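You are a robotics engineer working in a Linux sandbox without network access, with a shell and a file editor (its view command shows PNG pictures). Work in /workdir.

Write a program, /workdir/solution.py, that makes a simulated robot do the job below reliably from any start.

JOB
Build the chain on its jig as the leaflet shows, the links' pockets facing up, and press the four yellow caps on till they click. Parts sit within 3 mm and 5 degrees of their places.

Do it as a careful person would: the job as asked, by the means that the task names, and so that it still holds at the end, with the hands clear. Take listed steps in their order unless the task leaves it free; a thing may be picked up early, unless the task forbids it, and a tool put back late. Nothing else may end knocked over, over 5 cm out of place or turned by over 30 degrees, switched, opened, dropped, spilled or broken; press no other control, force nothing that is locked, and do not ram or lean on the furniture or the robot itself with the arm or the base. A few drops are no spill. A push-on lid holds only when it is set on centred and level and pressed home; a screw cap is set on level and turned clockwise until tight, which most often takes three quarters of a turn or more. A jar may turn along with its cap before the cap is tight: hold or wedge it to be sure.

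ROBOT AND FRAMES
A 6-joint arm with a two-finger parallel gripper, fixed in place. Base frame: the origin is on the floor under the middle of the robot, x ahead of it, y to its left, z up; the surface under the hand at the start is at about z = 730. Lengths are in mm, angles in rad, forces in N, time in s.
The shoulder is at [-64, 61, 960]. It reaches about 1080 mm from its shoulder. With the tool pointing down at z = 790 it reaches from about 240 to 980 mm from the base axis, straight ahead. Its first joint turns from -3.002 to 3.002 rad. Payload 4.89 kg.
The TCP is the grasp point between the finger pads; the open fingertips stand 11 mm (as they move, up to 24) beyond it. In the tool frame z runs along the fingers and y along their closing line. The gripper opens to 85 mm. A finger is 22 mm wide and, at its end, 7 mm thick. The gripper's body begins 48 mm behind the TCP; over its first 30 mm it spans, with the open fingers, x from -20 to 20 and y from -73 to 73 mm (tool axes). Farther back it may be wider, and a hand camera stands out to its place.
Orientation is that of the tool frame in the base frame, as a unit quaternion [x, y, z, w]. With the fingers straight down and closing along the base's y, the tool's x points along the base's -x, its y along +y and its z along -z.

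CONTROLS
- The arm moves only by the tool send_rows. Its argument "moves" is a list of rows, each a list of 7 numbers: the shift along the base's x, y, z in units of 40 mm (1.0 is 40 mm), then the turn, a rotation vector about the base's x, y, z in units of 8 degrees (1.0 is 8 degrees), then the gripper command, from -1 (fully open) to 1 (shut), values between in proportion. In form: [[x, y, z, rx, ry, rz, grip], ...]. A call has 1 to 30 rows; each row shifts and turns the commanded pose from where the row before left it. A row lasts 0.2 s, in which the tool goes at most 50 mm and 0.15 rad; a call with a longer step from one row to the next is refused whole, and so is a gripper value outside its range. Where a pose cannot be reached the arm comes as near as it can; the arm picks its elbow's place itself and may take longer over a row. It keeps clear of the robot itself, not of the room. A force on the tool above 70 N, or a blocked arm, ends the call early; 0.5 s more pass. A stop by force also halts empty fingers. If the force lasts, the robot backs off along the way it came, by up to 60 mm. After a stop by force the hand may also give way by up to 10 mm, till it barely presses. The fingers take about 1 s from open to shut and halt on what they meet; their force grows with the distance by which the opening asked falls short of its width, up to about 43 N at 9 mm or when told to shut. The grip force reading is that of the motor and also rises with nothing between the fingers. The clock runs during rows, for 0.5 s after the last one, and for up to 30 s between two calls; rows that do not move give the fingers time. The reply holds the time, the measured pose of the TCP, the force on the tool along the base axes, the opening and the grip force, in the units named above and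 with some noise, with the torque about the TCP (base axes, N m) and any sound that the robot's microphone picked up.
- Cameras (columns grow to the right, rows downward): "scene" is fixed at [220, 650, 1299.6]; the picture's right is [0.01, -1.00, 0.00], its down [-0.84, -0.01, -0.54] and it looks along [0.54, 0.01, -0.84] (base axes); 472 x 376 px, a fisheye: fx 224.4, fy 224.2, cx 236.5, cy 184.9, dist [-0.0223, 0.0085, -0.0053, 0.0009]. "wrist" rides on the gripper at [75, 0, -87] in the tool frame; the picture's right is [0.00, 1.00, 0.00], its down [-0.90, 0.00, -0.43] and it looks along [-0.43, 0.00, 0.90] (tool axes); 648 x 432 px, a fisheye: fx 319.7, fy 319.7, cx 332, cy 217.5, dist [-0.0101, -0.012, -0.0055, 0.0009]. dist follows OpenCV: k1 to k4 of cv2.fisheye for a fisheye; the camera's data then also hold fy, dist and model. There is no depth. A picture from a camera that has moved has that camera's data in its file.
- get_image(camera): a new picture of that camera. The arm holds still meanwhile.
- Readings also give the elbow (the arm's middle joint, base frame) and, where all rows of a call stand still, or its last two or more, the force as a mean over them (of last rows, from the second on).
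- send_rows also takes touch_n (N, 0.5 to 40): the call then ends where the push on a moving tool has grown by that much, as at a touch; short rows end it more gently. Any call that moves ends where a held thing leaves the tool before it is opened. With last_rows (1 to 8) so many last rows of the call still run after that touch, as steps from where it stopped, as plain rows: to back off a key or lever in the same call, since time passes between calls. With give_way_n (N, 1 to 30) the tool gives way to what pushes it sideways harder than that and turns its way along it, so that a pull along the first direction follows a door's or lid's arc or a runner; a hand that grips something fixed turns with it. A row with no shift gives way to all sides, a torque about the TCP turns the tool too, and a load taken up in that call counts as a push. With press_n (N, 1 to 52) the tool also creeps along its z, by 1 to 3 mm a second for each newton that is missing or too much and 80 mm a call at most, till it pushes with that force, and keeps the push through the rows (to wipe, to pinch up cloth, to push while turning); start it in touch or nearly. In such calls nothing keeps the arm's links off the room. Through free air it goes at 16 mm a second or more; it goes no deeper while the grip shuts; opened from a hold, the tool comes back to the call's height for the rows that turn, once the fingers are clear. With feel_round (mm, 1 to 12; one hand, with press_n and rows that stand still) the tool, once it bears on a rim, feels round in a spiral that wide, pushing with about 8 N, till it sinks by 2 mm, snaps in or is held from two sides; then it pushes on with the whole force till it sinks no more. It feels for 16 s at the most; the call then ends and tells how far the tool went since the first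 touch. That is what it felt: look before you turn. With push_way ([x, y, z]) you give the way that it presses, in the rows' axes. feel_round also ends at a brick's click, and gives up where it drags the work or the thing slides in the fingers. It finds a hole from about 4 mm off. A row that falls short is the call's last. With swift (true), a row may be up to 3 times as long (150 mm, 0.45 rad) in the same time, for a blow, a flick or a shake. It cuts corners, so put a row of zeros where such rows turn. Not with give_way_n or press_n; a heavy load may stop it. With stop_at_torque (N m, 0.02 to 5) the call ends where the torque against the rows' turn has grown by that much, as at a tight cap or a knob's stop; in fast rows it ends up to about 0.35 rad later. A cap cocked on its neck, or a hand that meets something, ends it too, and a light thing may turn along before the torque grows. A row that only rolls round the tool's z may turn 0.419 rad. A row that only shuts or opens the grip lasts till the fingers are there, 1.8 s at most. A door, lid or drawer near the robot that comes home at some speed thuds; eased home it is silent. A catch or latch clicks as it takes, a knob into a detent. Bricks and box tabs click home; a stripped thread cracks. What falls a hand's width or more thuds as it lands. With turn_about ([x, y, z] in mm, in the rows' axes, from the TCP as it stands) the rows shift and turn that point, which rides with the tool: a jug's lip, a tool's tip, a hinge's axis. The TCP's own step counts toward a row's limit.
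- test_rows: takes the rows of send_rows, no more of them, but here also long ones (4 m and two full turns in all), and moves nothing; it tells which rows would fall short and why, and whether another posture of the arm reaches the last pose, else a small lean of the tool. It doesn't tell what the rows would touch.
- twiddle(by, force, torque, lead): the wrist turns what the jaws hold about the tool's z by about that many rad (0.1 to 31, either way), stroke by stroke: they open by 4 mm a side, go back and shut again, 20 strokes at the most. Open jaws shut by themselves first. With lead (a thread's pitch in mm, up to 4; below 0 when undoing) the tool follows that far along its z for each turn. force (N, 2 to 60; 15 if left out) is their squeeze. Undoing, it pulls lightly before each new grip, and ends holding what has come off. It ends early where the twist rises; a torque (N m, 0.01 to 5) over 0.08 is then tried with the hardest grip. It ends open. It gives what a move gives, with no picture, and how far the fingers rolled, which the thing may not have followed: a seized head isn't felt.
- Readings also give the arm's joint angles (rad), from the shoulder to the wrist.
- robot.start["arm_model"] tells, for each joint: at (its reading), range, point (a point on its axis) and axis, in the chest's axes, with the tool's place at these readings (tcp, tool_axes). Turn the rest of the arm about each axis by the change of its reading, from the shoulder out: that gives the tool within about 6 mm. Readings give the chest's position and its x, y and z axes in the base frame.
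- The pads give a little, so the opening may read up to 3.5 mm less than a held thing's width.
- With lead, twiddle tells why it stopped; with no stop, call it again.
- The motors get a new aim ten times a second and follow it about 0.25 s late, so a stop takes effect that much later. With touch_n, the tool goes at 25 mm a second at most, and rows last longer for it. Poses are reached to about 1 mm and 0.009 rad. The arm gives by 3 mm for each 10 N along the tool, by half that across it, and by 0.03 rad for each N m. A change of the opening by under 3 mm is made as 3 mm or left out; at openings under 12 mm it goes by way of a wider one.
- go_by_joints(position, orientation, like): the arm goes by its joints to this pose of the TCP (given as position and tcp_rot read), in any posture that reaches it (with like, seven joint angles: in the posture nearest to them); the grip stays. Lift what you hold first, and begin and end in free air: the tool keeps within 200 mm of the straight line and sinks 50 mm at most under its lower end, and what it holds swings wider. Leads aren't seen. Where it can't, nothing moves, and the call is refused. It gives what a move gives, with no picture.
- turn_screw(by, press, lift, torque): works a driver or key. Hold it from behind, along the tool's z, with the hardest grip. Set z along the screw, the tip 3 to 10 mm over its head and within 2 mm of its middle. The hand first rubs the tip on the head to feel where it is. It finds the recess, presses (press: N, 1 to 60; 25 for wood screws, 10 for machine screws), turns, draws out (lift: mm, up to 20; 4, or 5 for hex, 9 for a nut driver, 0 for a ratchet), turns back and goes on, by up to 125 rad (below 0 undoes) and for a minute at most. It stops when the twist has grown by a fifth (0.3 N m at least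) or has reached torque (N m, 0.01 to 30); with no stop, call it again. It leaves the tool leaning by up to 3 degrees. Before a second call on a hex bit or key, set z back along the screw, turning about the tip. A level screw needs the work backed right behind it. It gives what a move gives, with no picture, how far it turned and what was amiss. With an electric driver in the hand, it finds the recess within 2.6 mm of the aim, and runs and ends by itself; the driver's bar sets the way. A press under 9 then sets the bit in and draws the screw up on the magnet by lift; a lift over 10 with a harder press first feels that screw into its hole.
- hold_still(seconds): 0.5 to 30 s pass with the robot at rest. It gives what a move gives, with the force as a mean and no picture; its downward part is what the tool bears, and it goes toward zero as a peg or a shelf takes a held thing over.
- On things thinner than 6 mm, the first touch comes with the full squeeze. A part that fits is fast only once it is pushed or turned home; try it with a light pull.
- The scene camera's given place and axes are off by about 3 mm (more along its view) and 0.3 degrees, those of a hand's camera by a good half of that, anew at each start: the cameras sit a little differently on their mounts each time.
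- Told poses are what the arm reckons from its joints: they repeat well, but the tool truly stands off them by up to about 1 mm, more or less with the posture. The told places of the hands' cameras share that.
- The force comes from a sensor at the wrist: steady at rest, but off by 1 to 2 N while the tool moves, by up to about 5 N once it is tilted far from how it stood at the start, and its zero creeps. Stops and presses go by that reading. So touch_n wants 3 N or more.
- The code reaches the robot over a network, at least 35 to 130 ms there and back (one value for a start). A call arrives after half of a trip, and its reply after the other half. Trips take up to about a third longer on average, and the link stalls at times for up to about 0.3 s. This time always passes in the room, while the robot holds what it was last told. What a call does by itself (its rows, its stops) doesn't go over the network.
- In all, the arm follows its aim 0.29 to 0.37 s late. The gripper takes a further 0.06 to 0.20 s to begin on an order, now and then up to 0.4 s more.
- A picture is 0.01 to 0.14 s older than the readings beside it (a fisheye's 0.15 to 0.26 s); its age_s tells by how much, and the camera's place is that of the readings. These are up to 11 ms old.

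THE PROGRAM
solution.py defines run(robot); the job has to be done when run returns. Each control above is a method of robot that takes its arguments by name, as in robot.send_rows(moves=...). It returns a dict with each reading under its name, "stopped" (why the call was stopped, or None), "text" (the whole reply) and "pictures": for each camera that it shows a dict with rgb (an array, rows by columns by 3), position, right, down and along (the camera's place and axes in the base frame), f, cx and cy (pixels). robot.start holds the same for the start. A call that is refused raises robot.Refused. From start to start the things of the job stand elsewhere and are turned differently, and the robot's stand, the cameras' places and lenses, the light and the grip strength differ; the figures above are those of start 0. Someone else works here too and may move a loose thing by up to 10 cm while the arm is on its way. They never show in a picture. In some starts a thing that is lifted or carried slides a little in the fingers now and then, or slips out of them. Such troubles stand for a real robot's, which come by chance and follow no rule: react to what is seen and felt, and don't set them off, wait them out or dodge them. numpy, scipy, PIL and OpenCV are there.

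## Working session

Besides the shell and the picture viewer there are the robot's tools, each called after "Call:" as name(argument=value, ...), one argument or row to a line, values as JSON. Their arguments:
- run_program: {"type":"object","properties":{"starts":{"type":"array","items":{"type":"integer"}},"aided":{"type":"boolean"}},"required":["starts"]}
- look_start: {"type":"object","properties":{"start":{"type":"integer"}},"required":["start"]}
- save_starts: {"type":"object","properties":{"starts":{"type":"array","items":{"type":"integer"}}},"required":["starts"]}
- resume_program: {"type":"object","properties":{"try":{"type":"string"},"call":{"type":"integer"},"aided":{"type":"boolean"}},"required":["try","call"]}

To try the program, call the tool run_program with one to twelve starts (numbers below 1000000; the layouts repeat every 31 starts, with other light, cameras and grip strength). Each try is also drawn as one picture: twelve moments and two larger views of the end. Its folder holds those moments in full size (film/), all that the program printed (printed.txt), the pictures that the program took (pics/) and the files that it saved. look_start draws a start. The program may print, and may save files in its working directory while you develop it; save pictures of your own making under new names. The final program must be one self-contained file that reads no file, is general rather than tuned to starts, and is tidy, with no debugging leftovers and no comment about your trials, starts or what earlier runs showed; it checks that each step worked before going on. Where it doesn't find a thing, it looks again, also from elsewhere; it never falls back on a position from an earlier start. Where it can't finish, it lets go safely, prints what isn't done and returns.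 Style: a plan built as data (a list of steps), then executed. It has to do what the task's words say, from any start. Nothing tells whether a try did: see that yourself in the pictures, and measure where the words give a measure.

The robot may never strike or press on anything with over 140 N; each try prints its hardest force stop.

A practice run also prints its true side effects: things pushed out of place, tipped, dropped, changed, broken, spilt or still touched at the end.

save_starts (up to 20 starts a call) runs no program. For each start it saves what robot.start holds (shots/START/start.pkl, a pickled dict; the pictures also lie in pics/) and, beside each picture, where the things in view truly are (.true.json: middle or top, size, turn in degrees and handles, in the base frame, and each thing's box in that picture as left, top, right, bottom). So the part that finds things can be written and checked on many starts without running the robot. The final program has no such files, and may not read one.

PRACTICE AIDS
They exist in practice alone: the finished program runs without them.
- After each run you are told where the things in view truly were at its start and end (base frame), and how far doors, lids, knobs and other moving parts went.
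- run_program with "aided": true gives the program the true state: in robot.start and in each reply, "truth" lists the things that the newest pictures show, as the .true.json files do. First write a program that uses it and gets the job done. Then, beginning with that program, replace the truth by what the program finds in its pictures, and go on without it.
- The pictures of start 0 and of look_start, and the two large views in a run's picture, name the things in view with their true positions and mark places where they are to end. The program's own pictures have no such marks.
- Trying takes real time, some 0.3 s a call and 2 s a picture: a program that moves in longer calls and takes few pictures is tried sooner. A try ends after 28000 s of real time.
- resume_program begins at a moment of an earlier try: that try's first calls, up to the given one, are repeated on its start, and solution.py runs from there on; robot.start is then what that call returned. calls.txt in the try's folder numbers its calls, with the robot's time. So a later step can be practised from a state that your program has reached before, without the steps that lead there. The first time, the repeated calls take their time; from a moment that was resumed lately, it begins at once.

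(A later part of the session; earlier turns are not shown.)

```bash
cd /workdir && cat src/0_*.py src/1_kit.py src/2_vision.py
```

```text
"""Build the link chain on its jig, guided by the hand camera and the wrist's force sensor."""

from collections import Counter
from contextlib import suppress
from dataclasses import dataclass
from itertools import islice, product

import cv2
import numpy as np
from scipy.spatial.transform import Rotation

# ---------------------------------------------------------------------------------------------
# Geometry (mm). The jig's frame lies in the middle of its top: x along the row of sockets,
# y towards the leaflet, z up.
# ---------------------------------------------------------------------------------------------

X, Y, Z = np.eye(3)
TABLE_Z, JIG_HEIGHT, BOARD_HEIGHT = 730.0, 24.0, 12.0
BOARD, TABLE = -JIG_HEIGHT, -JIG_HEIGHT - BOARD_HEIGHT
SOCKETS, SOCKET_DEPTH = (-102.0, -34.0, 34.0, 102.0), 8.0
HOLDERS = [(x, -25.0) for x in (200.0, 255.0, -200.0, -255.0)]
PIN_LENGTH, LAYER = 65.0, 16.0
PIN_TOP = PIN_LENGTH - SOCKET_DEPTH
MAX_OPENING = 85.0


def unit(v):
    v = np.asarray(v, float)
    return v / (np.linalg.norm(v, axis=-1, keepdims=True) + 1e-12)


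def turn(axis, degrees):
    return Rotation.from_rotvec(unit(axis) * np.radians(degrees)).as_matrix()


def angle(a, b):
    return np.degrees(np.arccos(np.clip(unit(a) @ unit(b), -1, 1)))


def heading(degrees):
    a = np.radians(degrees)
    return np.stack([np.cos(a), np.sin(a), 0 * a], -1)


def bearing(direction):
    return np.degrees(np.arctan2(direction[1], direction[0]))


def axes_from(z, x):
    """The rotation with this z axis whose x axis is nearest to x."""
    z = unit(z)
    if abs(unit(x) @ z) > 0.999:
        x = np.roll(z, 1) * [1, -1, 1]
    x = unit(x - z * (z @ x))
    return np.array([x, np.cross(z, x), z]).T


def shortest_turn(a, b):
    """The least rotation that takes direction a to direction b."""
    return turn(np.cross(a, b), angle(a, b))


@dataclass(frozen=True)
class Pose:
    R: np.ndarray
    t: np.ndarray

    def __call__(self, points):
        return np.asarray(points, float) @ self.R.T + self.t

    def __mul__(self, other):
        return Pose(self.R @ other.R, self(other.t))

    def local(self, points):
        return (np.asarray(points, float) - self.t) @ self.R

    def inverse(self):
        return Pose(self.R.T, -self.t @ self.R)

    def moved(self, shift):
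        return Pose(self.R, self.t + shift)

    def nudged(self, step):
        """Shifted by step[:3] and turned by step[3:] (rad), both in its own axes."""
        return self * Pose(Rotation.from_rotvec(step[3:]).as_matrix(), np.array(step[:3]))

    @property
    def up(self):
        return self.R[:, 2]


def at(x=0.0, y=0.0, z=0.0):
    return Pose(np.eye(3), np.array([x, y, z], float))


def ring(radius, z, count=28, x=0.0):
    a = np.linspace(0, 2 * np.pi, count, endpoint=False)
    return np.stack([x + radius * np.cos(a), radius * np.sin(a), np.full(count, z)], 1)


def lathe(*profile):
    return np.concatenate([ring(radius, z) for radius, z in profile])


def grid(lo, hi, step):
    """Points that fill a box."""
    sides = [np.linspace(a, b, int(np.ceil((b - a) / step)) + 1) for a, b in zip(lo, hi)]
    return np.stack(np.meshgrid(*sides), -1).reshape(-1, 3)


def corners(lo, hi):
    return np.array(list(product(*zip(lo, hi))), float)


def border(x, y, z, step=6.0):
    """Points round a rectangle, counter-clockwise."""
    ends = np.array([(x, -y, z), (x, y, z), (-x, y, z), (-x, -y, z), (x, -y, z)])
    return np.concatenate([np.linspace(a, b, int(np.linalg.norm(b - a) / step) + 2)[1:-1] for a, b in zip(ends, ends[1:])])


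@dataclass(frozen=True)
class Box:
    pose: Pose
    half: np.ndarray


def box(lo, hi, frame=at()):
    return Box(frame * at(*(np.add(lo, hi) / 2)), abs(np.subtract(hi, lo)) / 2)


@dataclass(frozen=True)
class Mark:
    """A closed, counter-clockwise outline on a flat face; `dark` if its inside is darker."""
    points: np.ndarray
    facing: float
    dark: bool = False


@dataclass(frozen=True, eq=False)
class Shape:
    """A part in its own frame: origin in its middle, z up as built, a link's length along x.
    `rests` are the directions that can point up, each with the quarter turns to set it right."""
    name: str
    colour: str
    half: np.ndarray
    solids: list
    marks: list
    rests: tuple = ((Z, 0),)
    round: bool = True

    @property
    def corners(self):
        return np.concatenate(self.solids)


@dataclass(eq=False)
class Part:
    shape: Shape
    pose: Pose

    @property
    def box(self):
        return Box(self.pose, self.shape.half)


def make_link(colour):
    half = np.array([50.0, 16.0, 8.0])
    pocket = np.concatenate([ring(6.0, 8.0, 16, 14.0)[np.r_[12:16, 0:5]], np.linspace((10, 6, 8), (-10, 6, 8), 6),
                             ring(6.0, 8.0, 16, -14.0)[4:13], np.linspace((-10, -6, 8), (10, -6, 8), 6)])
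    marks = [Mark(border(50, 16, 8 * side), side) for side in (1, -1)] + [Mark(pocket, 1)]
    marks += [Mark(ring(4.0, 8.0 * side, 20, x), side, dark=True) for side in (1, -1) for x in (-34, 34)]
    return Shape(f"{colour} link", colour, half, [corners(-half, half)], marks, ((Z, 0), (X, 1), (-Z, 2), (Y, 2)), round=False)


BLUE_LINK, RED_LINK = make_link("blue"), make_link("red")
ROLLER = Shape("roller", "yellow", np.array([14.0, 14.0, 8.0]),
               [lathe((13.3, -8), (14, -7.3), (14, 7.3), (13.3, 8))],
               [Mark(ring(r, z * side), side, dark) for side in (1, -1) for r, z, dark in ((13.65, 7.65, False), (4.2, 7.8, True))],
               ((Z, 0), (X, 1)))
CAP = Shape("cap", "yellow", np.array([9.0, 9.0, 7.0]),
            [lathe((8.5, -7), (9, -6.5), (9, 5.5), (7.5, 7))],
            [Mark(ring(9, 5.5), 1), Mark(ring(8.7, -6.8), -1), Mark(ring(4.0, -7, 16), -1, dark=True)],
            ((Z, 0), (X, 1), (-Z, 2)))
PIN_LYING = unit([1.0, 0.0, -0.078])
PIN = Shape("pin", "grey", np.array([8.0, 8.0, PIN_LENGTH / 2]),
            [lathe((8, -32.5), (8, -26.5)), lathe((3.5, -26.5), (3.5, 31), (2.3, 32.5))],
            [Mark(ring(8, -26.5), 1), Mark(ring(8, -32.5), -1)],
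            ((Z, 0), (PIN_LYING, 1)))
JIG = Shape("jig", "grey", np.array([140.0, 35.0, 0.0]), [corners((-140, -35, 0), (140, 35, 0))],
            [Mark(ring(8.6, -0.3, 40, x), 1, dark=True) for x in SOCKETS], round=False)

# What parts can lie on, and what else stands in the hand's way.
FLOORS = [box((-2000, -2000, -300), (2000, 2000, TABLE)), box((-400, -65, TABLE), (400, 255, BOARD)),
          box((-140, -35, BOARD), (140, 35, 0))]
LEAFLET_FOOT = 260.0
LEAFLET = box((-235, 0, 0), (235, 60, 300), Pose(turn(X, -25), np.array([0.0, LEAFLET_FOOT, TABLE])))
TRAYS = [box((side * 184, -43, BOARD), (side * 271, -7, BOARD + 6.5)) for side in (1, -1)]
BRACKETS = [box((side * 118, -44, BOARD), (side * 149, 44, BOARD + 16)) for side in (1, -1)]
PEGS = [box((side * 330, -30, BOARD), (side * 340, -20, BOARD + 16)) for side in (1, -1)]
FIXTURES = [LEAFLET, *BRACKETS, *PEGS] + [Box(floor.pose.moved(-3 * Z), floor.half) for floor in FLOORS[2:] + TRAYS]

CAMERA = Pose(axes_from([-0.43, 0.0, 0.9028], Y), np.array([75.0, 0.0, -87.0]))


def fingertip(opening):
    """How far the fingertips stand beyond the TCP: they swing on an arc."""
    return 24.0 - 57.15 + np.sqrt(57.15 ** 2 - (opening / 2 - 6.2) ** 2)


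def fingers(opening):
    """Boxes in the tool's frame round the two fingers: the pads first, then their linkage."""
    y, tip = opening / 2, fingertip(opening)
    spans = [(11, y, y + 7.5, tip - 38, tip), (11, y + 7, y + 14.5, tip - 38, tip - 5.5),
             (14, y + 2, y + 33, tip - 52, tip - 29), (20, 0.5 * y + 3, max(y + 30, 63), -60, tip - 46)]
    return [box((-x, side * y0, z0), (x, side * y1, z1)) for x, y0, y1, z0, z1 in spans for side in (1, -1)]


PALM = box((-13, -40, -60), (13, 40, -48))
BODY = [box((-20, -73, -78), (20, 73, -48)), box((-45, -73, -150), (45, 73, -78)),
        box((20, -30, -125), (100, 30, -68)), box((-55, -55, -300), (55, 55, -150))]


# ---------------------------------------------------------------------------------------------
# Pictures
# ---------------------------------------------------------------------------------------------

class View:
    """A picture of the hand camera. `mount` is the camera's pose on the tool, `white` its colour cast."""

    def __init__(self, picture, position, hand, mount=CAMERA, white=(0.0, 0.0)):
        self.image = cv2.GaussianBlur(np.asarray(picture["rgb"], np.float32), (0, 0), 0.6)
        self.focal = np.array([picture["f"], picture.get("fy", picture["f"])], float)
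        self.middle = np.array([picture["cx"], picture["cy"]], float)
        self.dist = np.array(picture.get("dist", [0.0] * 4), float)
        self.tool = Pose(axes_from(picture["along"], np.array(picture["right"], float)) @ CAMERA.R.T, np.array(position, float))
        self.camera = self.tool * mount
        logs = np.log(self.image + 6.0)
        self.redness = a = logs[..., 0] - logs[..., 1] - np.float32(white[0])
        self.warmth = b = logs[..., 1] - logs[..., 2] - np.float32(white[1])
        self.masks = {"blue": (b < -0.34) & (a < -0.1), "red": (a > 0.65) & (b < 0.5),
                      "yellow": (b > 0.4) & (a > 0.05) & (a + b > 0.64) & (a < 0.65)}
        self.light = self.image.mean(2)
        self.clear = self._unobstructed(hand)

    def _unobstructed(self, hand):
        """The pixels inside the lens's circle that the hand's boxes don't cover."""
        rows, cols = np.indices(self.light.shape)
        clear = (np.hypot((cols - self.middle[0]) / self.focal[0], (rows - self.middle[1]) / self.focal[1]) < 0.98).astype(np.uint8)
        for piece in hand:
            cv2.fillConvexPoly(clear, self.hull((self.tool * piece.pose)(grid(-piece.half, piece.half, 12.0))), 0)
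        return cv2.erode(clear, np.ones((5, 5), np.uint8), borderValue=0)

    def hull(self, points):
        return cv2.convexHull(np.round(self.project(points)).astype(np.int32))

    def _bend(self, off_axis):
        return 1 + np.polyval(np.r_[self.dist[::-1], 0], off_axis ** 2)

    def project(self, points):
        q = self.camera.local(points)
        radius = np.hypot(q[..., 0], q[..., 1]) + 1e-9
        off_axis = np.minimum(np.arctan2(radius, q[..., 2]), 1.6)
        return q[..., :2] * (off_axis * self._bend(off_axis) / radius)[..., None] * self.focal + self.middle

    def sample(self, layer, pixels, mode=cv2.INTER_LINEAR):
        pixels = np.asarray(pixels, np.float32)
        flat = pixels.reshape(-1, pixels.shape[-2] if pixels.ndim > 1 else 1, 2)
        return cv2.remap(layer, flat, None, mode).reshape(pixels.shape[:-1] + layer.shape[2:])

    def at(self, layer, points):
        return self.sample(layer, self.project(points), cv2.INTER_NEAREST)

    def colour_mask(self, colour, without=()):
        mask = self.masks[colour].astype(np.uint8) & self.clear
        for part in without:
            cv2.fillConvexPoly(mask, self.hull(part.pose(part.shape.corners * (1 + 1.5 / part.shape.half))), 0)
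        return mask


# ---------------------------------------------------------------------------------------------
# Fitting a part's outlines to the edges in pictures
# ---------------------------------------------------------------------------------------------

def silhouettes(shape, eye):
    """For each convex piece of a shape seen from eye: its outline's corners, and their 2-D places."""
    axes = axes_from(-eye, X)

    def flatten(points):
        q = (points - eye) @ axes
        return q[:, :2] / q[:, 2:] * np.linalg.norm(eye)

    hulls = [solid[cv2.convexHull(flatten(solid).astype(np.float32), returnPoints=False)[:, 0]] for solid in shape.solids]
    return hulls, flatten


def depth_inside(polygon, points):
    """How far 2-D points lie inside a convex, counter-clockwise polygon."""
    along = unit(np.roll(polygon, -1, 0) - polygon)
    offset = points[:, None] - polygon
    return (along[:, 0] * offset[..., 1] - along[:, 1] * offset[..., 0]).min(1)


def outlines(shape, eye, spacing=2.0):
    """Visible outline points in the part's frame, each with a direction out of its outline and
    whether its inside is a dark hole."""
    hulls, flatten = silhouettes(shape, eye)
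    flat = [flatten(hull) for hull in hulls]
    points, outward, dark = [], [], []
    for i, hull in enumerate(hulls):
        closed = np.r_[hull, hull[:1]]
        run = np.r_[0, np.cumsum(np.linalg.norm(np.diff(flatten(closed), axis=0), axis=1))]
        where = np.arange(spacing / 2, run[-1], spacing)
        p = np.stack([np.interp(where, run, c) for c in closed.T], 1)
        normal = unit(np.cross(np.diff(closed, axis=0)[np.searchsorted(run, where) - 1], p - eye))
        for j, other in enumerate(flat):
            if j != i:
                free = depth_inside(other, flatten(p)) < -0.3 if len(p) else []
                p, normal = p[free], normal[free]
        points.append(p), outward.append(normal), dark.append(np.zeros(len(p), bool))
    for mark in shape.marks:
        if mark.facing * unit(eye - mark.points.mean(0))[2] < 0.2:
            continue
        p = mark.points
        normal = unit(np.cross(np.roll(p, -1, 0) - np.roll(p, 1, 0), p - eye)) * -mark.facing
        keep = depth_inside(flat[0], flatten(p)) > 1.2
        for other in flat[1:] if mark.facing > 0 else []:
            keep &= depth_inside(other, flatten(p)) < -0.3
        points.append(p[keep]), outward.append(normal[keep]), dark.append(np.full(keep.sum(), mark.dark))
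    return np.concatenate(points), np.concatenate(outward), np.concatenate(dark)


def find_edges(view, points, outward, dark, reach, hue_weight):
    """Search across an outline for edges. Gives each edge's normal, offset and contrast; the
    contrast is NaN where the outline can't be seen."""
    pixels = view.project(points)
    normals = unit(view.project(points + 0.2 * outward) - pixels)
    steps = np.arange(-reach - 1.5, reach + 1.51, 0.5)
    lines = pixels[:, None] + steps[:, None] * normals[:, None]
    profile = view.sample(view.image, lines, cv2.INTER_CUBIC)
    clear = view.sample(view.clear, lines, cv2.INTER_NEAREST) > 0
    change = profile[:, 4:] - profile[:, :-4]
    grey = change.mean(2)
    slope = np.sqrt(grey ** 2 + hue_weight * ((change - grey[..., None]) ** 2).sum(2))
    slope = np.where(dark[:, None], np.maximum(grey, 0), slope) * clear[:, 2:-2]
    contrast = slope / (0.5 * (profile[:, 4:] + profile[:, :-4]).mean(2) + 25.0)
    peak = (slope[:, 1:-1] >= slope[:, :-2]) & (slope[:, 1:-1] > slope[:, 2:]) & clear[:, 2:-4] & clear[:, 4:-2]
    merit = np.sqrt(contrast[:, 1:-1]) * peak * np.exp(-0.5 * (steps[3:-3] / reach) ** 2)
    i, k = np.arange(len(points)), merit.argmax(1) + 1
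    before, top, after = slope[i, k - 1], slope[i, k], slope[i, k + 1]
    offset = steps[k + 2] + np.clip(0.25 * (before - after) / np.minimum(before - 2 * top + after, -1e-6), -0.25, 0.25)
    strength = np.where(clear[:, len(steps) // 2], contrast[i, k] * (merit[i, k - 1] > 0), np.nan)
    return normals, offset, strength


def trust(strength):
    return np.clip((np.nan_to_num(strength) - 0.035) / 0.1, 0, 1)


def edges_of(shape, pose, view, reach):
    """A part's outline points, and the edges that a view shows near them."""
    points, outward, dark = outlines(shape, pose.local(view.camera.t))
    hue_weight = 6.0 if shape is PIN else 1.5  # the shine on steel makes false edges, but only grey ones
    return points, *find_edges(view, pose(points), outward @ pose.R.T, dark, reach, hue_weight)


def settle(shape, place, slack, views, reaches):
    """The step for which the outlines at place(step, view) lie on the views' edges. `slack` is how
    large the step is expected to be, in sets of three shifts (mm) and three turns (degrees)."""
    units = np.tile([1.0] * 3 + [np.radians(1)] * 3, len(slack) // 6)
    slack = np.maximum(slack, 1e-3) * units
    step, probes = np.zeros(len(slack)), np.diag(0.1 * units)
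    for reach in reaches:
        rows, misses, weights = [], [], []
        for view in views:
            pose = place(step, view)
            points, normals, offset, strength = edges_of(shape, pose, view, reach)
            pixels = view.project(np.array([place(step + probe, view)(points) for probe in probes]))
            rows.append(((pixels - view.project(pose(points))) * normals).sum(2).T / probes.diagonal())
            misses.append(offset), weights.append(trust(strength))
        rows, misses, weights = np.concatenate(rows), np.concatenate(misses), np.concatenate(weights)
        change, noise = np.zeros(len(slack)), max(0.35 * reach, 0.6)
        for _ in range(4):
            w = weights / (1 + ((misses - rows @ change) / noise) ** 2) / (2 * noise) ** 2
            change = np.linalg.solve(rows.T @ (rows * w[:, None]) + np.diag(slack ** -2.0), rows.T @ (w * misses) - step / slack ** 2)
        step = step + change
    return step


def refine(shape, pose, views, slack, reaches):
    """Move a pose till the part's outlines lie on the views' edges; `slack` is in the part's axes."""
    slack = np.array(slack, float) * [1, 1, 1, 1, 1, not shape.round]
    return pose.nudged(settle(shape, lambda step, view: pose.nudged(step), slack, views, reaches))


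def hits(part, views):
    """The part's visible outline points, and for each, from 0 to 1, how well it lies on an edge."""
    points, _, offset, strength = map(np.concatenate, zip(*[edges_of(part.shape, part.pose, view, 2.0) for view in views]))
    seen = ~np.isnan(strength)
    return points[seen], (trust(strength) * np.exp(-0.5 * (offset / 0.9) ** 2))[seen]


def merit(part, views):
    return (hits(part, views)[1] - 0.35).sum()


def support(part, views):
    """The share of the outlines that lies on edges; of a pin, that of its head or shaft, if less."""
    points, found = hits(part, views)
    head = np.hypot(points[:, 0], points[:, 1]) > 5
    return min(piece.sum() / max(len(piece), 15) for piece in ([found[head], found[~head]] if part.shape is PIN else [found]))


def tint(part, views, others=()):
    """The share of the part's place in the pictures that has its colour, not owed to other parts."""
    coloured = seen = 0
    for view in views:
        place = cv2.fillConvexPoly(np.zeros_like(view.clear), view.hull(part.pose(0.9 * part.shape.corners)), 1) & view.clear
        coloured, seen = coloured + (place & view.colour_mask(part.shape.colour, others)).sum(), seen + place.sum()
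    return coloured / max(seen, 20)


def shown(part, views, others=()):
    return support(part, views) > 0.45 and (part.shape is PIN or tint(part, views, others) > 0.4)cat: 'src/0_*.py': No such file or directory
```

```bash
cd /workdir && cat src/3_find.py src/4_arm.py
```

```text
# ---------------------------------------------------------------------------------------------
# Finding the jig and the loose parts
# ---------------------------------------------------------------------------------------------

def sheet_of_points(lo, hi, step):
    x, y = np.meshgrid(np.arange(lo[0], hi[0] + 0.01, step), np.arange(lo[1], hi[1] + 0.01, step))
    return np.stack([x, y, np.zeros_like(x)], -1)


def floor_under(points, floors=FLOORS):
    """The height of the table, board or jig under points, all in the jig's frame."""
    height = np.full(np.shape(points)[:-1], TABLE)
    for floor in floors:
        inside = (abs(floor.pose.local(points))[..., :2] <= floor.half[:2]).all(-1)
        height = np.where(inside, floor.pose.t[2] + floor.half[2], height)
    return height


def off_the_leaflet(points):
    return (abs(points[..., 0]) > LEAFLET.half[0]) | (points[..., 1] < LEAFLET_FOOT)


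def find_jig(view):
    """The jig is a grey bar near one edge of the wooden board. Gives its pose, or None."""
    template = (floor_under(sheet_of_points((-175, -100), (175, 100), 5.0)) == BOARD).astype(np.float32)
    points = sheet_of_points((-700, -700), (700, 700), 5.0)
    wood = np.clip(view.warmth / 0.2, 0, 1) * view.clear
    grain = (np.indices(points.shape[:2]).sum(0) % 2).astype(np.float32) / 3  # keeps blank areas from matching
    matches = []
    for yaw in range(0, 360, 5):
        frame = Pose(turn(Z, yaw), np.r_[view.camera.t[:2], TABLE_Z - TABLE])
        scores = cv2.matchTemplate(view.at(wood, frame(points)) + grain, template, cv2.TM_CCOEFF_NORMED)
        _, score, _, (col, row) = cv2.minMaxLoc(scores)
        matches.append((score, frame * at(*(points[row, col] + (175, 100, 0)))))
    poses = [refine(JIG, pose, [view], (8, 8, 0, 0, 0, 4), (10, 8, 6, 4, 2)) for _, pose in sorted(matches, key=lambda m: -m[0])[:6]]
    pose = max(poses, key=lambda pose: support(Part(JIG, pose), [view]))
    if support(Part(JIG, pose), [view]) < 0.65 or not view.at(view.clear, pose(JIG.corners)).all():
        return None
    beside = sheet_of_points((-200, 80), (200, 160), 10.0)
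    return max((pose, Pose(pose.R @ turn(Z, 180), pose.t)), key=lambda pose: view.at(wood, pose(beside)).mean())


def calibrate(jig, views):
    """Fit the jig's pose and the camera's mount to views from several sides; the jig's grey gives
    the colour cast."""
    def place(step, view):
        return view.camera * view.camera.nudged(step[6:]).inverse() * jig.nudged(step[:6])

    step = settle(JIG, place, (4, 4, 0.3, 0, 0, 1) + (2, 2, 2, 0.2, 0.2, 0.2), views, (10, 6, 4, 3, 2, 2))
    top = jig(sheet_of_points((-130, 15), (130, 28), 4.0))
    casts = [np.stack([view.at(view.redness, top), view.at(view.warmth, top)], -1)[view.at(view.clear, top) > 0] for view in views]
    return jig.nudged(step[:6]), CAMERA.nudged(step[6:]), np.median(np.concatenate(casts), 0)


def resting(shape, up, yaw, place, jig):
    """The pose of a part that rests over `place` with its direction `up` pointing up."""
    R = turn(Z, yaw) @ axes_from(up, X if abs(up[0]) < 0.5 else Z).T
    floor = jig.t[2] + floor_under(jig.local(place))
    return Pose(R, np.r_[place[:2], floor - (shape.corners @ R.T)[:, 2].min()])


def rest_of(shape, pose):
    """The resting direction that a part is nearest to, its quarter turns from right, and its tilt."""
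    up = standard(shape, pose).R[2]
    direction, turns = min(shape.rests, key=lambda rest: angle(rest[0], up))
    return direction, turns, angle(direction, up)


def standard(shape, pose):
    """Of the poses that look alike, the one whose z, or else x or y, points upwards."""
    if shape.round:
        return Pose(axes_from(-pose.up if shape is ROLLER and pose.up[2] < 0 else pose.up, Z if abs(pose.up[2]) < 0.99 else X), pose.t)
    return Pose(pose.R @ turn(Z, 180), pose.t) if pose.R[2, 0] + pose.R[2, 1] < 0 else pose


def plausible(part, views, jig, others=()):
    points = jig.local(part.pose(0.8 * part.shape.solids[-1]))
    return (points[:, 2] > floor_under(points) - 2).all() and shown(part, views, others)


def lay(shape, up, yaw, place, views, jig, reaches):
    """Fit a part that rests on the floor with its direction `up` pointing up."""
    upright = abs(np.round(up))
    return Part(shape, refine(shape, resting(shape, up, yaw, place, jig), views, np.r_[6 * (1 - upright), 15 * upright], reaches))


def best_fit(flat, leaning, views, jig, others=()):
    """The best of several fits, or None. A part is taken to lie flat unless leaning fits clearly better."""
    fits = [(merit(part, views) * bonus, part) for parts, bonus in ((flat, 1.15), (leaning, 1.0)) for part in parts
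            if plausible(part, views, jig, others)]
    if not fits:
        return None
    part = max(fits, key=lambda fit: fit[0])[1]
    return Part(part.shape, standard(part.shape, part.pose))


def fit_part(shapes, place, yaw, views, jig, others=()):
    """The coloured part that best explains the pictures round a place, or None."""
    flat, leaning = [], []
    for shape in shapes:
        for up, _ in shape.rests:
            if shape.round:
                yaws = [0] if abs(up[2]) > 0.9 else range(0, 180 if shape is ROLLER else 360, 45)
            else:
                yaws = range(0, 180, 45) if up[0] else [yaw]
            flat += [lay(shape, up, y, place, views, jig, (8, 4, 2)) for y in yaws]
        if shape is ROLLER:
            leaning += [Part(shape, Pose(turn(heading(y), 35), place)) for y in range(0, 360, 60)]
        elif not shape.round:
            leaning += [Part(shape, Pose(turn(Z, yaw) @ turn(axis, 14), place)) for axis in (X, -X, Y, -Y)]
    flat.sort(key=lambda part: -merit(part, views))
    leaning = [Part(part.shape, refine(part.shape, part.pose, views, (5, 5, 5, 10, 10, 10), (8, 5, 3, 2))) for part in leaning + flat[:2]]
    return best_fit(flat, leaning, views, jig, others)


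def find_parts(colour, views, jig, lo, hi, known=()):
    """The parts of a colour in a stretch of the jig's frame, but for those that are known."""
    step, shapes = 2.0, [shape for shape in (BLUE_LINK, RED_LINK, ROLLER, CAP) if shape.colour == colour]
    points = sheet_of_points(lo, hi, step)
    points[..., 2] = cv2.GaussianBlur(floor_under(points), (0, 0), 3) + 8
    untried = off_the_leaflet(points)
    points = jig(points)
    pixels = [view.project(points) for view in views]
    voters = np.maximum(sum(view.sample(view.clear, p, cv2.INTER_NEAREST) for view, p in zip(views, pixels)), 1)
    patch = sheet_of_points((-60, -60), (60, 60), step) @ jig.R.T
    if shapes[0].round:
        kernels = {0: np.exp(-0.5 * (patch ** 2).sum(-1) / 6.0 ** 2)}
    else:
        kernels = {yaw: np.exp(-((patch @ turn(Z, yaw) / shapes[0].half) ** 4).sum(-1)) for yaw in range(0, 180, 10)}
    found = []
    for _ in range(12):
        others = [part for part in [*known, *found] if part.shape.colour == colour]
        votes = sum(view.sample(view.colour_mask(colour, others), p, cv2.INTER_NEAREST) for view, p in zip(views, pixels))
        votes = np.float32(untried * (votes / voters) ** 2)
        peaks = {yaw: cv2.minMaxLoc(cv2.filter2D(votes, -1, k / k.sum(), borderType=cv2.BORDER_CONSTANT))[1::2] for yaw, k in kernels.items()}
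        yaw = max(peaks, key=peaks.get)
        strength, (col, row) = peaks[yaw]
        if strength < 0.1:
            break
        untried &= np.linalg.norm(points - points[row, col], axis=-1) > 1.3 * shapes[0].half[1]
        part = fit_part(shapes, points[row, col], yaw, views, jig, others)
        found += [part] if part else []
    return found


def best_pin(guesses, views):
    pins = [Part(PIN, refine(PIN, guess, views, (3, 3, 3, 5, 5, 0), (3, 2, 2))) for guess in guesses]
    return max(pins, key=lambda pin: merit(pin, views))


def fit_pin(pose, views, jig):
    """The pin near a pose, or None. A lying one is tried from all round, with the head at either end."""
    pin = best_pin([pose], views)
    if pose.up[2] < 0.9:
        starts = product((0, -4, 4), (0, -3, 3), (0, -6, 6), (0, 180))
        pin = best_pin([pose.nudged([x, y, z, np.radians(end), 0, 0]) for x, y, z, end in starts], views)
        starts = product((0, -2, 2), (0, -3, 3), (0, -4, 4), (0, -4, 4))
        pin = best_pin([pin.pose.nudged([x, 0, z, *np.radians([swing, tilt, 0])]) for x, z, swing, tilt in starts], views)
        pose = pin.pose
    return best_fit([lay(PIN, rest_of(PIN, pose)[0], bearing(pose.up), pose.t, views, jig, (3, 2))], [pin], views, jig)


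def edge_field(view, points):
    """A plan view of the edges of uncoloured things, as unit vectors at twice their angle, so that
    the sign of the contrast doesn't matter. A third layer tells where the view is clear."""
    pixels = view.project(points)
    logs = np.log(view.sample(view.image, pixels) + 25)
    dx, dy = (cv2.Sobel(logs, -1, *order) for order in ((1, 0), (0, 1)))
    coloured = cv2.dilate(np.uint8(sum(view.masks.values())), np.ones((5, 5)))
    clear, coloured = (view.sample(layer, pixels, cv2.INTER_NEAREST) > 0 for layer in (view.clear, coloured))
    edges = (cv2.Canny(np.int16(1000 * dx), np.int16(1000 * dy), 150, 300, L2gradient=True) > 0) & clear & ~coloured
    return np.dstack([unit(np.dstack([(dx ** 2 - dy ** 2).sum(2), 2 * (dx * dy).sum(2)])) * edges[..., None], clear])


def pin_matches(field, step, R):
    """How well a pin's outline fits each place of an edge field. Lines that run on beyond the pin's
    ends count against it."""
    points, outward, _ = outlines(PIN, 1000 * R[2], 1.0)
    weights = np.where(abs(outward[:, 2]) > 0.7, 2.0, 1.0)
    if R[2, 2] < 0.5:
        beyond = np.array([(0, y, z) for y in (-3.5, 3.5) for z in np.r_[-60:-36, 37:61]])
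        points, outward, weights = np.r_[points, beyond], np.r_[outward, 0 * beyond + Y], np.r_[weights, [-1] * len(beyond)]
    margin = int(64 / step)
    (col, row), (x, y) = np.round(R[:2] @ points.T / step).astype(int) + margin, R[:2] @ outward.T
    template = np.zeros((2 * margin + 1, 2 * margin + 1, 2), np.float32)
    np.add.at(template, (row, col), unit(np.c_[x ** 2 - y ** 2, 2 * x * y]) * weights[:, None])
    return cv2.matchTemplate(cv2.copyMakeBorder(field, *[margin] * 4, cv2.BORDER_CONSTANT), template, cv2.TM_CCORR)


def pin_guesses(views, jig, lo, hi):
    """Poses in which a pin may stand or lie, the best first. Steel has no colour of its own, so
    outlines are matched."""
    step, pins = 1.5, []
    points = sheet_of_points(lo, hi, step)
    points[..., 2] = cv2.GaussianBlur(floor_under(points, FLOORS + TRAYS), (0, 0), 6) + 5.5
    votes = sum(edge_field(view, jig(points)) for view in views) * off_the_leaflet(points)[..., None]
    field = cv2.GaussianBlur(np.float32(votes[..., :2] / np.maximum(votes[..., 2:], 2)), (0, 0), 0.7)
    lying = [turn(Z, yaw) @ axes_from(PIN_LYING, Z).T for yaw in range(0, 360, 9)]
    for turns, lift in (([np.eye(3)], PIN.half[2] - 5.5), (lying, 0.0)):
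        scores = np.array([pin_matches(field, step, R) for R in turns])
        best = scores.max(0)
        for _ in range(40):
            col, row = cv2.minMaxLoc(best)[3]
            pins.append(best_pin([jig * Pose(turns[scores[:, row, col].argmax()], points[row, col] + lift * Z)], views))
            cv2.circle(best, (col, row), 4, 0, -1)
    for pin in sorted(pins, key=lambda pin: -np.append(hits(pin, views)[1], [0] * 15).mean()):
        yield pin.pose


def find_pins(views, jig, lo, hi, known, likely, count):
    """Pins other than the known ones: at the likely poses, and if these give fewer than `count`,
    all over a stretch of the jig's frame."""
    pins, axis = [], np.linspace(-30 * Z, 30 * Z, 21)

    def new(pose):
        lines = [other.pose(axis) for other in [*known, *pins] if other.shape is PIN]
        return all(np.linalg.norm(line[:, None] - pose(axis), axis=-1).min() > 7 for line in lines)

    for guesses in (likely, pin_guesses(views, jig, lo, hi)):
        for guess in islice(filter(new, guesses), count + 4):
            if (pin := fit_pin(guess, views, jig)) and new(pin.pose):
                pins.append(pin)
        if len(pins) >= count:
            break
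    return sorted(pins, key=lambda pin: -support(pin, views))


# ---------------------------------------------------------------------------------------------
# The arm
# ---------------------------------------------------------------------------------------------

SHOULDER, WRIST_OFFSET, WRIST_LINK, HAND_LENGTH = np.array([60.0, 0.0, 960.0]), 134.0, 100.0, 242.0
REACH, ROLL_LIMIT = 810.0, 168.0
SAFE_Z = TABLE_Z - TABLE + PIN_TOP + 20


class Setback(Exception):
    """Something didn't go as planned; the step can be tried again."""


def wrist_of(position, pointing):
    """The axis of the wrist's middle joint, and the forearm's end as seen from the shoulder."""
    wrist = position - HAND_LENGTH * pointing - SHOULDER
    x, y = wrist[..., 0], wrist[..., 1]
    across = heading(np.degrees(np.arctan2(y, x) + np.arccos(np.minimum(WRIST_OFFSET / np.hypot(x, y), 1))))
    axis = unit(np.cross(pointing, across))
    return axis, wrist - WRIST_LINK * axis - WRIST_OFFSET * across


def roll_of(pose):
    """The angle of the last joint."""
    axis = wrist_of(pose.t, pose.up)[0] @ pose.R
    return np.degrees(np.arctan2(axis[..., 1], -axis[..., 0]))


def with_roll(position, pointing, roll):
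    return Pose(axes_from(pointing, -wrist_of(position, pointing)[0]) @ turn(Z, roll), position)


def reachable(pose):
    forearm = wrist_of(pose.t, pose.up)[1]
    stretch = np.linalg.norm(forearm, axis=-1)
    return (230 < stretch) & (stretch < REACH) & (SHOULDER[2] + forearm[..., 2] > SAFE_Z + 15) & (abs(roll_of(pose)) < ROLL_LIMIT)


def drawn_in(pose):
    """The pose, shifted towards the robot if it is out of reach."""
    forearm = wrist_of(pose.t, pose.up)[1]
    return pose.moved(-unit(forearm * [1, 1, 0]) * max(0.0, 1.05 * (np.linalg.norm(forearm) - REACH)))


def sweep(a, b):
    """Poses from a to b, along which the last joint stays in its range."""
    rolls = roll_of(a), roll_of(b)
    count = 1 + int(max(np.linalg.norm(b.t - a.t) / 38, (angle(a.up, b.up) + np.degrees(np.linalg.norm(spin(a.R, b.R)))) / 14,
                        abs(rolls[1] - rolls[0]) / 7))
    return [with_roll(a.t + (b.t - a.t) * s, unit(a.up + (b.up - a.up) * s), np.interp(s, (0, 1), rolls))
            for s in np.linspace(0, 1, count + 1)[1:]]


def spin(R_from, R_to):
    return Rotation.from_matrix(R_to @ R_from.T).as_rotvec()


def backed(pose, distance):
    return pose.moved(-distance * pose.up)


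def box_corners(boxes):
    return np.concatenate([piece.pose(corners(-piece.half, piece.half)) for piece in boxes])


def gaps(R, places, boxes, obstacles):
    """For boxes that lie along the axes R, put at each place: at least how far they stay from the
    obstacles, by the test of separating axes."""
    theirs = np.array([thing.pose.R.T for thing in obstacles])
    ours = np.broadcast_to(R.T, theirs.shape)
    axes = unit(np.concatenate([theirs, ours, np.cross(theirs[:, :, None], ours[:, None]).reshape(-1, 9, 3)], 1))
    middles = np.einsum("jak,jk->ja", axes, [thing.pose.t for thing in obstacles])
    extents = np.einsum("jak,jk->ja", abs(axes @ theirs.transpose(0, 2, 1)), [thing.half for thing in obstacles])
    offsets = axes @ R @ np.array([piece.pose.t for piece in boxes]).T - middles[..., None]
    extents = abs(axes @ R) @ np.array([piece.half for piece in boxes]).T + extents[..., None]
    apart = abs(np.einsum("jak,nk->nja", axes, np.atleast_2d(places))[..., None] + offsets) - extents
    return apart.max(2).min((1, 2))


class Arm:
    """Moves the tool and takes pictures. `held` is the part in the fingers, in the tool's frame."""

    def __init__(self, robot):
        self.robot, self.held, self.command, self.clicked = robot, None, -1.0, False
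        self.mount, self.white = CAMERA, (0.0, 0.0)
        self._read(robot.start)

    def _read(self, reply):
        self.pose = Pose(Rotation.from_quat(reply["tcp_rot"]).as_matrix(), np.array(reply["position"], float))
        self.opening = float(np.clip(reply["grip_width"], 0, MAX_OPENING))
        self.stopped = reply.get("stopped")
        self.clicked |= any(sound in str(reply.get("heard")) for sound in ("snap", "click"))

    def rows(self, shift=(0, 0, 0), rotation=(0, 0, 0)):
        count = 1 + int(max(np.linalg.norm(shift) / 45, np.linalg.norm(rotation) / 0.14))
        return [[*(np.divide(shift, 40 * count).tolist()), *((np.degrees(rotation) / (8 * count)).tolist()), self.command]] * count

    def send(self, rows, **options):
        """Run rows; gives whether something stopped them."""
        for first in range(0, len(rows), 30):
            try:
                self._read(self.robot.send_rows(moves=rows[first:first + 30], **options))
            except self.robot.Refused as refusal:
                raise Setback(f"a move was refused: {refusal}") from refusal
            if self.stopped:
                break
        if self.held and self.opening < 0.5 * self.held.shape.half[1:].min():
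            name, self.held = self.held.shape.name, None
            raise Setback(f"the {name} slipped out of the fingers")
        return bool(self.stopped)

    def follow(self, poses):
        """Pass through poses in free air."""
        rows = [row for a, b in zip([self.pose] + poses, poses) for row in self.rows(b.t - a.t, spin(a.R, b.R))]
        if self.send(rows + self.rows()):
            raise Setback(f"the arm was stopped: {self.stopped}")

    def align(self, goal):
        """Take out what the last move missed; the arm moves in steps of 1 mm and half a degree."""
        for _ in range(4):
            rotation = np.radians(np.round(np.degrees(spin(self.pose.R, goal.R)) * 1.6) / 2)
            work = self.held.pose.t if self.held else np.zeros(3)
            shift = np.round(0.9 * (goal(work) - self.pose(work) - np.cross(rotation, self.pose.R @ work)))
            if not shift.any() and not rotation.any():
                break
            self.send(self.rows(shift, rotation) + self.rows())

    def advance(self, shift, force):
        """Move straight till the push has grown by a force; gives whether it did."""
        return self.send(self.rows(shift), touch_n=force)

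    def press(self, force):
        self.send(self.rows() * 20, press_n=force)

    def grip(self, opening):
        self.command = float(np.clip(1 - 2 * opening / MAX_OPENING, -1, 1))
        self.send(self.rows() * 2)

    def raised(self, pose):
        """The pose, lifted till the hand and its load clear everything on the board."""
        points = box_corners(fingers(self.opening) + BODY + ([self.held.box] if self.held else []))
        return drawn_in(pose.moved(Z * max(0.0, SAFE_Z - pose(points)[:, 2].min())))

    def look(self):
        picture = self.robot.get_image(camera="wrist")["pictures"]["wrist"]
        return View(picture, self.pose.t, [PALM] + ([] if self.held else fingers(self.opening)), self.mount, self.white)
```

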